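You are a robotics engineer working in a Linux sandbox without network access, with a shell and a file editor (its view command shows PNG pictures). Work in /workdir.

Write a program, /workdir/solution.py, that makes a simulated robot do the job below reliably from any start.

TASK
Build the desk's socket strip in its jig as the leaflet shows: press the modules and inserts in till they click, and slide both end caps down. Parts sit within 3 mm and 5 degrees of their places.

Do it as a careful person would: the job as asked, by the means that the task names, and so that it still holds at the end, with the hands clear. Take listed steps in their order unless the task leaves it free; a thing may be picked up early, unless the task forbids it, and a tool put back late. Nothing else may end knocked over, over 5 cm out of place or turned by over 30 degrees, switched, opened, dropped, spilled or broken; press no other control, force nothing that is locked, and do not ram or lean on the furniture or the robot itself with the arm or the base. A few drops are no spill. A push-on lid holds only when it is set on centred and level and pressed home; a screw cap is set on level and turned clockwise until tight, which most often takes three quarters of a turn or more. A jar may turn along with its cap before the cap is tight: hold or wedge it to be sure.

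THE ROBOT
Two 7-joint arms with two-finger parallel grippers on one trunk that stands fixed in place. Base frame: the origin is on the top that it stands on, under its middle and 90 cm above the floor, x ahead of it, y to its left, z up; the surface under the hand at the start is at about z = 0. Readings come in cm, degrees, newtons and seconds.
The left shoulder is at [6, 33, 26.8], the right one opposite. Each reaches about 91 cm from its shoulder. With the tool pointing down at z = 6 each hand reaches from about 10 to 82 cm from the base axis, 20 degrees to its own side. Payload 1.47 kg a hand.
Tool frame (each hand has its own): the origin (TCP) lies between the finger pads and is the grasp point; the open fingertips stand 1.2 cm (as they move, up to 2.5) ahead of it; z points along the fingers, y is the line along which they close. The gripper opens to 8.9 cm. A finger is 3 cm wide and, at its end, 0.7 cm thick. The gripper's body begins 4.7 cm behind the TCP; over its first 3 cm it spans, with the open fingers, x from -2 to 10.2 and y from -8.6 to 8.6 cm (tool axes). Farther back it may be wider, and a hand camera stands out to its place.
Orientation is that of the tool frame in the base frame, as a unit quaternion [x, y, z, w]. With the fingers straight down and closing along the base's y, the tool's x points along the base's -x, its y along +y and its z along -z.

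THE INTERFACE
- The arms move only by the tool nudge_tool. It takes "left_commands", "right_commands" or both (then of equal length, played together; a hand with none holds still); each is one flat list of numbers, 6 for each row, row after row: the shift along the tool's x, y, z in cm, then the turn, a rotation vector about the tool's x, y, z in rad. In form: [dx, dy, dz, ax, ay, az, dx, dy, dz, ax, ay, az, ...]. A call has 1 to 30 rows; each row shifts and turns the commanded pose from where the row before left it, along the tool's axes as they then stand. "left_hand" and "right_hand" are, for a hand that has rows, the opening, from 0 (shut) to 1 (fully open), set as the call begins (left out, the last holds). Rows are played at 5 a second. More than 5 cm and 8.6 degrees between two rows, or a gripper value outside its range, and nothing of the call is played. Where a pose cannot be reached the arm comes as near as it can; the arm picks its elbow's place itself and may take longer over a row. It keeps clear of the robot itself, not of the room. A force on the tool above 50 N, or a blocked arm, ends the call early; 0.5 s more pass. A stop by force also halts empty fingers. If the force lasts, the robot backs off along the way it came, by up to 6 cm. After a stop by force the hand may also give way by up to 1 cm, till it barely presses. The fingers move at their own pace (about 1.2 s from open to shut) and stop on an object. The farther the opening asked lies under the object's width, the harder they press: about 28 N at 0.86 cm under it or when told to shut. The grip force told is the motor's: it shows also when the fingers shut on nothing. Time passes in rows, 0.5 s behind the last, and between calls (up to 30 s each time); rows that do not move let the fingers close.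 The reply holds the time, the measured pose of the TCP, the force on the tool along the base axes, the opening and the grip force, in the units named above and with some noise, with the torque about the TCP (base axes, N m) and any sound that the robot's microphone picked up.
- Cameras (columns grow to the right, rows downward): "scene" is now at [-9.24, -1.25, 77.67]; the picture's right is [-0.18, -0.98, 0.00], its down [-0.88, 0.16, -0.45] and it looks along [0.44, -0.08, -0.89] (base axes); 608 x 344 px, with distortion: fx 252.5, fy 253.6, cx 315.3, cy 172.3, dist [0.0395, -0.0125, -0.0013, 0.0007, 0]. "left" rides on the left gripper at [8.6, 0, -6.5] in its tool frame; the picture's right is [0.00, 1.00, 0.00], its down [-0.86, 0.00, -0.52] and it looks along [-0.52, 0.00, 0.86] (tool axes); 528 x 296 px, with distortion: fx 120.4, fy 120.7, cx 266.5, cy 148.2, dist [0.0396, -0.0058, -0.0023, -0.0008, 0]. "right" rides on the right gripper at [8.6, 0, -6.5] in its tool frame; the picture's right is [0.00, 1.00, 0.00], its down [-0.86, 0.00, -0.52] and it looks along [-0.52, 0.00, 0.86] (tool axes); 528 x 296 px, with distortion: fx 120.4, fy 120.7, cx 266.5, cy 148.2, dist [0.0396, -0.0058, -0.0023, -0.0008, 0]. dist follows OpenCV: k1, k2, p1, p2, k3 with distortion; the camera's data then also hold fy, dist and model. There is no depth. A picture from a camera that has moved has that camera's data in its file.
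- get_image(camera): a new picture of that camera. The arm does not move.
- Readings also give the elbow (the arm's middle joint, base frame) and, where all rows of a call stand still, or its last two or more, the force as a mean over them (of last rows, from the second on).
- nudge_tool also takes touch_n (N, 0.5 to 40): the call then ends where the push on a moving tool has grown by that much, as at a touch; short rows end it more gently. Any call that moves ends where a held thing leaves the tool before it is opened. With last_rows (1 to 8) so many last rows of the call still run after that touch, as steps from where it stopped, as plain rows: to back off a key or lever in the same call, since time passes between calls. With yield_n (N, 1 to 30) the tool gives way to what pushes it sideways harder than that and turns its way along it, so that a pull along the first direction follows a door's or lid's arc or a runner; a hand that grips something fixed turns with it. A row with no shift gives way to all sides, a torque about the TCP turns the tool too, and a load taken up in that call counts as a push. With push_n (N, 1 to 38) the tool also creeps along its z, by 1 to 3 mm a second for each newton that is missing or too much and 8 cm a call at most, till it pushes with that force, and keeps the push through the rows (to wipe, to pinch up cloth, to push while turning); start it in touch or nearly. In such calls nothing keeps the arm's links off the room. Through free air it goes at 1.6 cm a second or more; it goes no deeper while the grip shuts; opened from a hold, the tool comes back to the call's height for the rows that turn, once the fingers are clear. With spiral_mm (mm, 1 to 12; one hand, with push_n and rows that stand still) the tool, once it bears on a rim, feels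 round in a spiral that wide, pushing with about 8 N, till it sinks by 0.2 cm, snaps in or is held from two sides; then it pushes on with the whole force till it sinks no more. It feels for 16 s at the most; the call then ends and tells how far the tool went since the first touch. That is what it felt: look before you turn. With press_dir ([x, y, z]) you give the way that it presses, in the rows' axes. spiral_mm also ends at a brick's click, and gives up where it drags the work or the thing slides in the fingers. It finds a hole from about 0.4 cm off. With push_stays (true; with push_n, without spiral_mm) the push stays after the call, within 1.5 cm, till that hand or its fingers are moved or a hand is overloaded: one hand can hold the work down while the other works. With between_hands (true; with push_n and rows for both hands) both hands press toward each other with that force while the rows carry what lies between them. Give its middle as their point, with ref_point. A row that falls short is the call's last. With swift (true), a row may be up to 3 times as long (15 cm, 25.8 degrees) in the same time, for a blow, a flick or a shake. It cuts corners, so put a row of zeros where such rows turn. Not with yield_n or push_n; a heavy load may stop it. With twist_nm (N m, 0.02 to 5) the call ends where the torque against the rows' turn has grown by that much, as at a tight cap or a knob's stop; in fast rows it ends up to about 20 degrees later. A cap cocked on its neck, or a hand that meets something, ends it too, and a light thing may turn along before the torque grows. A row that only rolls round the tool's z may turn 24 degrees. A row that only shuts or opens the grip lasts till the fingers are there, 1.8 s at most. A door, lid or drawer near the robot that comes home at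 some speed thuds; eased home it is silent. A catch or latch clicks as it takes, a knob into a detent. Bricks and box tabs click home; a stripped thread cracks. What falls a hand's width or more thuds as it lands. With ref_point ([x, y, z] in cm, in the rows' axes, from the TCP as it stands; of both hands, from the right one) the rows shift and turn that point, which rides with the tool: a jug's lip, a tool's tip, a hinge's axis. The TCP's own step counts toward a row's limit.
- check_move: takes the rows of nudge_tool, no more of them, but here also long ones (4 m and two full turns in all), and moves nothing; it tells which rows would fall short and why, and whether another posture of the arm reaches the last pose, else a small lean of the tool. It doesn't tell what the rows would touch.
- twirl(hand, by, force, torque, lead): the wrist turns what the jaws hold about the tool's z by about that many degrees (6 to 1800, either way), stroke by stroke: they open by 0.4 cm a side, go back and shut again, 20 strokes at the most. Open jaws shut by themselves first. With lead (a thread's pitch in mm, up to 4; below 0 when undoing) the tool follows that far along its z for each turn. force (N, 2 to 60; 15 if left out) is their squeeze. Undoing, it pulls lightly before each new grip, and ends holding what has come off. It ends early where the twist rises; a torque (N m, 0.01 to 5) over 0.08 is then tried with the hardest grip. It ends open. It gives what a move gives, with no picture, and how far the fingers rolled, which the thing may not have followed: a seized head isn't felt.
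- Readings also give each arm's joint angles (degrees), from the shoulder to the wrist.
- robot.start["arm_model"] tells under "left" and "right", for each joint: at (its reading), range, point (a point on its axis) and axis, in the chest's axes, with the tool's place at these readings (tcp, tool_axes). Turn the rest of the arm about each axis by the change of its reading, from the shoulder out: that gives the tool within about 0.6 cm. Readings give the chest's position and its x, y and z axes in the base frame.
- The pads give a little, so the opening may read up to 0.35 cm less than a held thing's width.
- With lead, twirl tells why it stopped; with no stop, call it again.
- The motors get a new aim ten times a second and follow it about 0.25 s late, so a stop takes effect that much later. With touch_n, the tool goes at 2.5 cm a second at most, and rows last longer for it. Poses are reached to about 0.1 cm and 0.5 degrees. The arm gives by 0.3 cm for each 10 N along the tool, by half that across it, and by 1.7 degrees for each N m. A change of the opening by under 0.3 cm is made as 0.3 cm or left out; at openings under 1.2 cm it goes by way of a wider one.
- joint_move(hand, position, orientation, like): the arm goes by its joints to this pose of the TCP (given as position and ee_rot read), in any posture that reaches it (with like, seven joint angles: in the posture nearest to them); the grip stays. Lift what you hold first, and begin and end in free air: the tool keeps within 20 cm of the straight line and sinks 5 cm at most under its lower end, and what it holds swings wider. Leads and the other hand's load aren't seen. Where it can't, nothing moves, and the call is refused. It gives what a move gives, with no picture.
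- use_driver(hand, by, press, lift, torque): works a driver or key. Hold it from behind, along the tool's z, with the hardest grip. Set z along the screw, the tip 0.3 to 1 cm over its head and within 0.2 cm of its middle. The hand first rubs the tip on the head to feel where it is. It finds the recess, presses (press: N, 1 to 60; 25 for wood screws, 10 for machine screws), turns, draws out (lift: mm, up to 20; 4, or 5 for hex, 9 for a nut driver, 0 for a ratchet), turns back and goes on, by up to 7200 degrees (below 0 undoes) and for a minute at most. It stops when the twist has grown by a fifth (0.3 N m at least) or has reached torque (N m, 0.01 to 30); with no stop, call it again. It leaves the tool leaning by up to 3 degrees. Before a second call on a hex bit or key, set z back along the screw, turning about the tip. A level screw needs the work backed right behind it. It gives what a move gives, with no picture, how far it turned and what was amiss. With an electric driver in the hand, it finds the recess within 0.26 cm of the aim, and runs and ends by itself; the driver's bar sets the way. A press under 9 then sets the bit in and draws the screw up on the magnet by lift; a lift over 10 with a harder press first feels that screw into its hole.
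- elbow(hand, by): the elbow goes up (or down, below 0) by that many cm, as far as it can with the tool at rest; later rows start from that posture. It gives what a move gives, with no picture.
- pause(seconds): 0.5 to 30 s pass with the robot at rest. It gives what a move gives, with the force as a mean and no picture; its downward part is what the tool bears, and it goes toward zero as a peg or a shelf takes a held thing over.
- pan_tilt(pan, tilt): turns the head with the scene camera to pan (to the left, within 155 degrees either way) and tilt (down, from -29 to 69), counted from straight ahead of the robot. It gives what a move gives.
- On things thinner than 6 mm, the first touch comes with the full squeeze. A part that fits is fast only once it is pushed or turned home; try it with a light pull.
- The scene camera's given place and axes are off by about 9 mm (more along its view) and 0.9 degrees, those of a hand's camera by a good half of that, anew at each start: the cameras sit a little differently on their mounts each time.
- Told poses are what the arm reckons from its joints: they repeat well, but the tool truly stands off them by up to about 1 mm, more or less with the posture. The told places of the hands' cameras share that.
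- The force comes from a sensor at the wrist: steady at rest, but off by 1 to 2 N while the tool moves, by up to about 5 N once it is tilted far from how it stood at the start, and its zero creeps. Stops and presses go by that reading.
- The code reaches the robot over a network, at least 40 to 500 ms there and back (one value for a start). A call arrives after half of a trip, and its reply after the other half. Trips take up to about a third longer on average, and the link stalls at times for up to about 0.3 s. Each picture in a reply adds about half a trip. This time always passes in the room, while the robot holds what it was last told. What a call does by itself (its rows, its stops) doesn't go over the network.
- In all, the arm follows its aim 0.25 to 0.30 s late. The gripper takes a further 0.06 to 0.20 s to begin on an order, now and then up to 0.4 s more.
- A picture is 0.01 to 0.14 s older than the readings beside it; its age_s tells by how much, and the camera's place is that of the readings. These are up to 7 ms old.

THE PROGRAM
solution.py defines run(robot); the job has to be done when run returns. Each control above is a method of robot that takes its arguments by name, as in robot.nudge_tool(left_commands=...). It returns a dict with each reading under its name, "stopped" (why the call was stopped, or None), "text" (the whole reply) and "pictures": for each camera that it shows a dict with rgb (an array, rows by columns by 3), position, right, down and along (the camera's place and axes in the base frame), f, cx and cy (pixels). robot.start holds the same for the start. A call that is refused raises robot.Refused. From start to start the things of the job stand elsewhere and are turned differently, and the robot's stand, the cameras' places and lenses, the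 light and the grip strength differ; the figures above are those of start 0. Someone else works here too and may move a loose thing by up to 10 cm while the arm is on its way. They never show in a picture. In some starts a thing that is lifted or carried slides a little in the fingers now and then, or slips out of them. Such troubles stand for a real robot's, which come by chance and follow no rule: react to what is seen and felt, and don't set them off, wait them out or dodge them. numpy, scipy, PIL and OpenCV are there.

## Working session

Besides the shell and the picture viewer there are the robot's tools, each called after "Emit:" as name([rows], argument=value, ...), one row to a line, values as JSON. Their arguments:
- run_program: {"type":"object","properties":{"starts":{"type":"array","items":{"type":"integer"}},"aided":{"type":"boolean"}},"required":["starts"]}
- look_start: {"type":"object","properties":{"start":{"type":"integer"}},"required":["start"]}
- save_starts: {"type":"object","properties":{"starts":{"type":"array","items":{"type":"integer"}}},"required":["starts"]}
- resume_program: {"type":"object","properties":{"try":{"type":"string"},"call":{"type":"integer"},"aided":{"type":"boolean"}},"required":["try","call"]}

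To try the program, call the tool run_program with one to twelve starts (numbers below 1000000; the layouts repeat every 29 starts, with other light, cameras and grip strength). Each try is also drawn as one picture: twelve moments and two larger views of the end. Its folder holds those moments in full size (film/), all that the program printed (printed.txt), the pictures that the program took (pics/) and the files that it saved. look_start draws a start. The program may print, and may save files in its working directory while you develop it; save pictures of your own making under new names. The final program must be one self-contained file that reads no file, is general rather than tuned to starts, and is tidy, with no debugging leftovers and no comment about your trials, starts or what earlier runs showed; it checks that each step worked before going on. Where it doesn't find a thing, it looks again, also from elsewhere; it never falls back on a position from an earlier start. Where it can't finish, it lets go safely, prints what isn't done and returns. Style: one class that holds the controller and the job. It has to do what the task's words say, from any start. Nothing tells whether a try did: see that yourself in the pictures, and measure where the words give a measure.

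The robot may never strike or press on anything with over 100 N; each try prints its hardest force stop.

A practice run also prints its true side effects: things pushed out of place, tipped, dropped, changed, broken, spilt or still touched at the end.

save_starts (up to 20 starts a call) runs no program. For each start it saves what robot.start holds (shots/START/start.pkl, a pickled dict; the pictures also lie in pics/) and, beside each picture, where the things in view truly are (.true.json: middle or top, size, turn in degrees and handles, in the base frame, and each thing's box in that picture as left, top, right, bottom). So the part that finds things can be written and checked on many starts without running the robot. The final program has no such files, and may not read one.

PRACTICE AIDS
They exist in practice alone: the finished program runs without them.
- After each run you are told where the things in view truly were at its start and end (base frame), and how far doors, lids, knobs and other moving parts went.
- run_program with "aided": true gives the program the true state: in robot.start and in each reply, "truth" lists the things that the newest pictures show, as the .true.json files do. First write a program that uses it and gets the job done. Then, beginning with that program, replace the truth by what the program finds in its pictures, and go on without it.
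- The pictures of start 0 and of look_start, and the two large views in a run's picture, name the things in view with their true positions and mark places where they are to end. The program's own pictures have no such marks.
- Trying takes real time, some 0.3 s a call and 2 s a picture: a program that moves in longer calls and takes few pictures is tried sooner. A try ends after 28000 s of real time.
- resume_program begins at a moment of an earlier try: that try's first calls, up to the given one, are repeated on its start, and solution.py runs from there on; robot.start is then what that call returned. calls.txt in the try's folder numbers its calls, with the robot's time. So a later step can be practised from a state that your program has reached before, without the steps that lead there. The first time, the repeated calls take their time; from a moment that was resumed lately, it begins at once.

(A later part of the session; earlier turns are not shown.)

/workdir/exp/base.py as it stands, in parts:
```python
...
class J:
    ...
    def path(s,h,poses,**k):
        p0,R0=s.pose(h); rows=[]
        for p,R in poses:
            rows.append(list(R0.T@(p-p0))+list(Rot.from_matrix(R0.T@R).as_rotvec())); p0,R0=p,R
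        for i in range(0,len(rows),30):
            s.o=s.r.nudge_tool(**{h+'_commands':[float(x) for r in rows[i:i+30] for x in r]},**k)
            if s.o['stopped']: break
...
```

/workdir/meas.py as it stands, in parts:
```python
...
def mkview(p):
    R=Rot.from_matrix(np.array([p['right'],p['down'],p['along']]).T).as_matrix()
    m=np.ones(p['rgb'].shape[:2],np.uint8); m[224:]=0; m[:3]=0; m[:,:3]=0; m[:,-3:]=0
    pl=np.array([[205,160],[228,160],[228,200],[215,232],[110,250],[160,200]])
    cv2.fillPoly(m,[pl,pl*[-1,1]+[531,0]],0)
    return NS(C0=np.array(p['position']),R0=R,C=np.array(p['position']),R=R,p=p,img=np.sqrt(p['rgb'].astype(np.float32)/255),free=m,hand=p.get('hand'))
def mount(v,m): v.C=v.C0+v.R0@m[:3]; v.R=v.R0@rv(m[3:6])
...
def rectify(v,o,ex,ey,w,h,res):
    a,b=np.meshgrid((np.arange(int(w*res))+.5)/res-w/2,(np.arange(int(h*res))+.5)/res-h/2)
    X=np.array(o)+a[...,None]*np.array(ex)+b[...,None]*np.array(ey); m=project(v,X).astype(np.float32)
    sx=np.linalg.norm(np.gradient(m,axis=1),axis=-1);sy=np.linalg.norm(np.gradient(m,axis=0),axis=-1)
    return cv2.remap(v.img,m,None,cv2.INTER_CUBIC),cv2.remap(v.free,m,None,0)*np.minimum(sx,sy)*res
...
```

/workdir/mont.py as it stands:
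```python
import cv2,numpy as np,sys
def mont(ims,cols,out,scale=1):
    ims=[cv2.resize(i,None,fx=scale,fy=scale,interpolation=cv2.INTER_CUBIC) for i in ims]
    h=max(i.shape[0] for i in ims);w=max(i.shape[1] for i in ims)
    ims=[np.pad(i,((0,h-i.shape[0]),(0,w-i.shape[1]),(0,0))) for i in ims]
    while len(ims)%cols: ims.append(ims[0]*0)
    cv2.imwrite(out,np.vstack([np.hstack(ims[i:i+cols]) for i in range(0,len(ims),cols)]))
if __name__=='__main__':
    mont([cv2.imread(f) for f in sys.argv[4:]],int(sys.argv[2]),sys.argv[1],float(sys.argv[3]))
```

```bash
cd /workdir; cat > /tmp/c.py <<'E'
import sys; sys.path.insert(0,'.')
from meas import *
cal=pickle.load(open('cal.pkl','rb')); VV=[]
for f in sorted(glob.glob('runs/006*/log.pkl')):
    L=pickle.load(open(f,'rb')); lf=[t for p in L for t in p['truth'] if 'leaf' in t['name']][0]
    for i in (1,2,11,12):
        v=mkview(L[i]); mount(v,cal[f,L[i]['hand']]); VV.append((v,lf))
def avg(tilt,off,res,pw=4):
    acc=[0,0]
    for v,L in VV:
        a=np.radians(L['yaw']); ex=np.array([np.cos(a),np.sin(a),0]); b=np.array([-ex[1],ex[0],0])
        t=np.radians(tilt); up=b*np.sin(t)+np.array([0,0,np.cos(t)])
        o=np.array([*L['centre'][:2],0])-b*off+up*15
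        im,w=rectify(v,o,ex,-up,44,32,res); w=w[...,None]**pw+1e-9; acc=[acc[0]+im*w,acc[1]+w]
    return acc[0]/acc[1]
best=[]
for tilt in [22,25,28,31]:
    for off in [9.2,9.65,10.]:
        im=avg(tilt,off,6,2); best.append((np.abs(np.diff(im[30:],axis=1)).mean()+np.abs(np.diff(im[30:],axis=0)).mean(),tilt,off))
print(sorted(best)[-4:]); _,tilt,off=max(best)
im=np.clip(np.maximum(avg(tilt,off,25),0)**2*450,0,255).astype(np.uint8)[:,:,::-1].copy()
for x in range(-20,21,2): cv2.putText(im,str(x),(545+x*25,795),0,.4,(255,0,0))
for y in range(0,31,2): cv2.putText(im,str(y),(0,778-y*25),0,.4,(255,0,0))
cv2.imwrite('/tmp/a.png',im)
E
python3 /tmp/c.py
```

```text
[(np.float32(0.017771432), 28, 10.0), (np.float32(0.017785728), 25, 9.65), (np.float32(0.017791279), 31, 10.0), (np.float32(0.017843712), 28, 9.65)]
```

View /tmp/a.png

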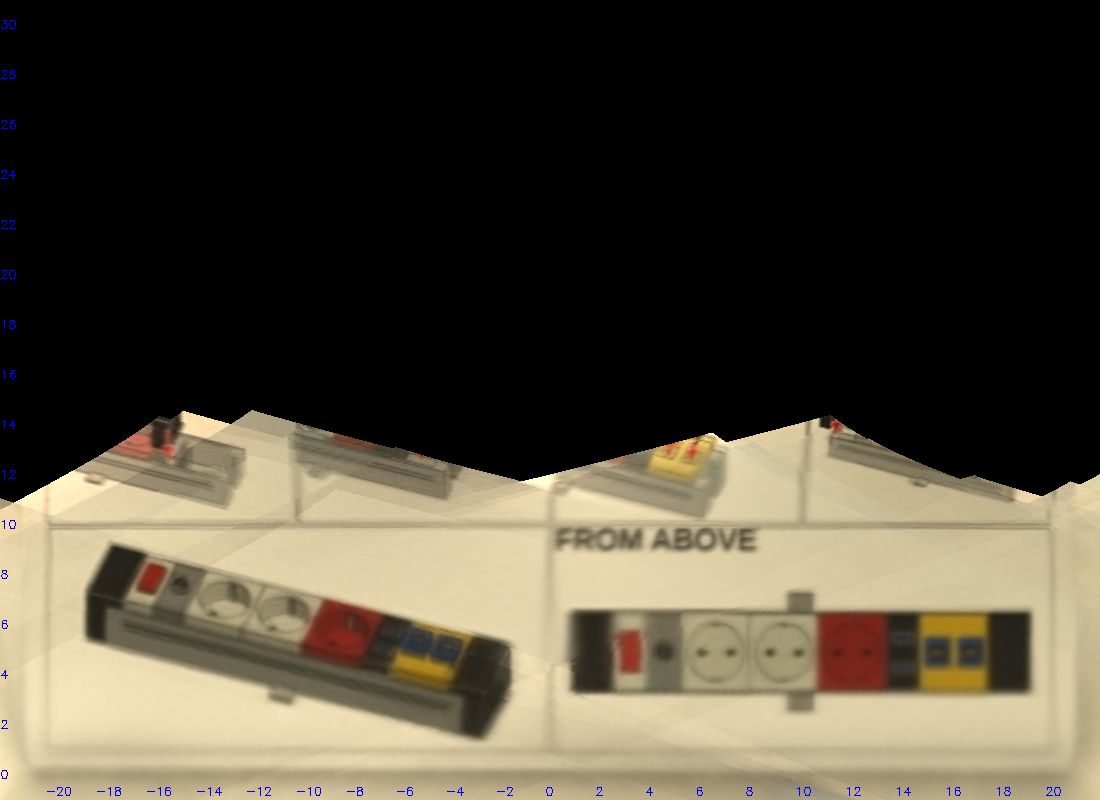

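```bash
cd /workdir && ls -la && cat exp/base.py && cat exp/e4.py
```

```text
total 52
drwxr-xr-x  7 agent agent 4096 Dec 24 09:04 .
drwxr-xr-x 22 root  root  4096 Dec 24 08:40 ..
-rw-r--r--  1 agent agent 3213 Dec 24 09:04 cal.pkl
-rw-r--r--  1 agent agent 1092 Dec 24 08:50 cam.py
drwxr-xr-x  2 agent agent 4096 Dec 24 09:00 exp
-rw-r--r--  1 agent agent 4091 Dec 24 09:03 meas.py
-rw-r--r--  1 agent agent  548 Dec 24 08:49 mont.py
drwxr-xr-x  2 agent agent 4096 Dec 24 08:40 pics
drwxr-xr-x 18 agent agent 4096 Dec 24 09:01 runs
drwxr-xr-x 38 agent agent 4096 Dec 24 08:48 shots
-rw-r--r--  1 agent agent 6455 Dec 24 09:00 solution.py
drwxr-xr-x  3 agent agent 4096 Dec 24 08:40 start0
import numpy as np, pickle, json, time
from scipy.spatial.transform import Rotation as Rot
def Rz(d): return Rot.from_euler('z',d,degrees=True).as_matrix()
def Ry(d): return Rot.from_euler('y',d,degrees=True).as_matrix()
def Rx(d): return Rot.from_euler('x',d,degrees=True).as_matrix()
def down(yaw,tilt=0): return Rz(yaw)@Ry(tilt)@np.diag([-1.,1,-1])
def wrap(a): return (a+180)%360-180
SH={'left':np.array([6,33.]),'right':np.array([6,-33.])}
def tip(w): return np.sqrt(5.5**2-(w/2-.9)**2)-2.99
def grid(lo,hi,st=.7):
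    a=[np.linspace(l,h,int(np.ceil((h-l)/st))+1) for l,h in zip(lo,hi)]
    return np.stack(np.meshgrid(*a),-1).reshape(-1,3)
def hand_pts(w):
    t=tip(w)
    f=np.vstack([grid([-1.5,w/2,t-4],[1.5,w/2+.9,t]),grid([-1.5,w/2,t-7],[1.5,w/2+4,t-4])])
    return np.vstack([f,f*[1,-1,1],grid([-4,-5,-25],[4,5,-4.7],1.5),grid([6.5,-2,-9],[10.2,2,-5.5])])
def clear(p,R,w,truth):
    P=hand_pts(w)@R.T+p; d=P[:,2].min()-.8
    for t in truth:
        if 'size' not in t or 'board' in t['name']: continue
        q=(P-t['centre'])@Rz(t['yaw'])
        if 'leaf' in t['name']:
            e=-(q[:,1]+9.65)*.866+P[:,2]*.5
            d=min(d,np.maximum(e,abs(q[:,0])-21).min()-1); continue
        q=np.abs(q)-np.array(t['size'])/2
        d=min(d,(np.linalg.norm(np.maximum(q,0),axis=1)+np.minimum(q.max(1),0)).min())
    for s in SH.values(): d=min(d,np.linalg.norm(P[:,:2]-s,axis=1).min()-9)
    return d
class J:
    def __init__(s,r):
        s.r=r; s.o=r.start; s.log=[]; s.truth=r.start.get('truth')
        if isinstance(s.truth,dict): s.truth=s.truth.get('things',s.truth)
    def pose(s,h):
        return np.array(s.o[h+'_position'],float),Rot.from_quat(s.o[h+'_ee_rot']).as_matrix()
    def az(s,h,p): d=np.array(p[:2])-SH[h]; return np.degrees(np.arctan2(d[1],d[0]))
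    def yaw(s,h,p,R):
        y=np.degrees(np.arctan2(-R[0,1],R[1,1])); a=s.az(h,p)
        return a+180+wrap(y-a-180)
    def path(s,h,poses,**k):
        p0,R0=s.pose(h); rows=[]
        for p,R in poses:
            rows.append(list(R0.T@(p-p0))+list(Rot.from_matrix(R0.T@R).as_rotvec())); p0,R0=p,R
        for i in range(0,len(rows),30):
            s.o=s.r.nudge_tool(**{h+'_commands':[float(x) for r in rows[i:i+30] for x in r]},**k)
            if s.o['stopped']: break
    def go(s,h,p,R,step=4,verbose=True,**k):
        p0,R0=s.pose(h); p=np.array(p,float)
        dy=s.yaw(h,p,R)-s.yaw(h,p0,R0)
        if abs(wrap(dy))<5: dy=wrap(dy)
        rv=Rot.from_matrix((Rz(dy)@R0).T@R).as_rotvec()
        n=max(1,int(np.ceil(np.linalg.norm(p-p0)/step)),int(np.ceil((abs(dy)+np.degrees(np.linalg.norm(rv)))/8.4)))
        s.path(h,[(p0+(p-p0)*t,Rz(dy*t)@R0@Rot.from_rotvec(rv*t).as_matrix()) for t in np.arange(1,n+1)/n],**k)
        q,Q=s.pose(h)
        if verbose: print(h,p.round(2),(q-p).round(2),np.degrees(Rot.from_matrix(Q@R.T).as_rotvec()).round(2),s.o['stopped'],s.o['time_s'],s.o[h+'_joint angles'],s.o[h+'_contact_force'])
    def grip(s,h,w):
        s.o=s.r.nudge_tool(**{h+'_commands':[0.]*6,h+'_hand':float(min(1,w/8.89))})
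    def snap(s,h,tag=''):
        o=s.r.get_image(camera=h); p=o['pictures'][h]
        p['tag']=tag; p['hand']=h; p['truth']=o.get('truth'); p['state']={k:v for k,v in s.o.items() if k.startswith(('left','right'))}
        s.log.append(p); return p
    def save(s): pickle.dump(s.log,open('log.pkl','wb'))
    def fk(s,h,q):
        m=s.r.start['arm_model'][h]; R=np.eye(3); t=np.zeros(3); ax=[];pt=[]
        for a,c,d in zip(np.array(m['axis']),np.array(m['point']),np.radians(np.array(q)-m['at'])):
            ax.append(R@a); pt.append(R@c+t)
            Q=Rot.from_rotvec(a/np.linalg.norm(a)*d).as_matrix(); t=t+R@(c-Q@c); R=R@Q
        p=R@m['tcp']+t; ax=np.array(ax)
        return p+s.r.start['chest position'],R@np.array(m['tool_axes']).T,np.vstack([np.cross(ax,p-np.array(pt)).T/30,ax.T])
    def ik(s,h,p,R,q3=0):
        sg=-1 if h=='left' else 1
        q=np.array([sg*s.az(h,p),10,q3,120,0,50,-sg*(s.yaw(h,p,R)-s.az(h,p)-180)])
        for i in range(40):
            a,A,Jc=s.fk(h,q); e=np.r_[(p-a)/30,Rot.from_matrix(R@A.T).as_rotvec()]
            if np.linalg.norm(e)<1e-3: break
            Jc[:,2]=0; d=np.degrees(Jc.T@np.linalg.solve(Jc@Jc.T+1e-3*np.eye(6),e)); q=q+d/max(1,abs(d).max()/20)
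        else: return None
        q[6]=wrap(q[6]); rg=np.array(s.r.start['arm_model'][h]['range'])
        return q if (q>rg[:,0]+5).all() and (q<rg[:,1]-5).all() else None
    def jm(s,h,p,R,verbose=True):
        p=np.array(p,float); q=s.ik(h,p,R); t0=time.time(); ts=s.o['time_s']
        s.o=s.r.joint_move(hand=h,position=p.tolist(),orientation=Rot.from_matrix(R).as_quat().tolist(),like=q.tolist())
        a,A=s.pose(h)
        if verbose: print('jm',h,p.round(1),(a-p).round(2),np.degrees(Rot.from_matrix(A@R.T).as_rotvec()).round(2),s.o['stopped'],round(s.o['time_s']-ts,1),round(time.time()-t0,1),q.round(0),(s.o[h+'_joint angles']-q).round(1))
    def rel(s,h,R,d,n=1,zeros=0,**k):
        s.o=s.r.nudge_tool(**{h+'_commands':[float(x) for x in list(R.T@np.array(d)/n)+[0,0,0]]*n+[0.]*6*zeros},**k)
        return s.pose(h)[0]
def look(j,h,cam,aim,tag,tilt=0):
    cam=np.array(cam,float); a=np.degrees(np.arctan2(aim[1]-cam[1],aim[0]-cam[0]))
    for pull in [0,.2,.4,.6]:
      for da in [0,-20,20,-40,40]:
        R=down(a+da,tilt); p=cam-R@[8.6,0,-6.5]; p[:2]+=pull*(np.array(aim)-cam[:2])
        if np.linalg.norm(p[:2]-SH[h])<24 or j.ik(h,p,R) is None: continue
        try: j.jm(h,p,R,False)
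        except j.r.Refused as e: print(h,p,a+da,e); continue
        j.snap(h,tag); return
    print('none',h,cam)
def run(robot):
    t0=time.time(); np.set_printoptions(suppress=True,linewidth=200)
    j=J(robot); T=j.truth
    park={'left':([30,42,30],down(180)),'right':([30,-42,30],down(180))}
    b=np.array([t for t in T if 'board' in t['name']][0]['centre'][:2])
    j.jm('right',*park['right'],False)
    for h,s in [('left',1),('right',-1)]:
        def L(c,a,tag,tilt=0): look(j,h,[b[0]+c[0],b[1]+s*c[1],c[2]],b+[a[0],s*a[1]],tag,tilt)
        L((2,38,24),(-3,15),'s'); L((15,26,24),(0,20),'s'); L((15,8,24),(0,12),'s'); L((0,14,24),(0,30),'s'); L((-15,4,24),(0,14),'s'); L((-13,24,24),(5,28),'s')
        L((-12,4,17),(0,4),'c'); L((-7,-8,17),(-7,10),'c'); L((-2,0,17),(-10,0),'c'); L((-7,8,17),(-7,-10),'c')
        if h=='right':
            for w in [5.2,1.9,0]:
                j.grip(h,w); j.snap(h,'g')
        j.jm(h,*park[h],False)
    j.save(); print('real',time.time()-t0)
```

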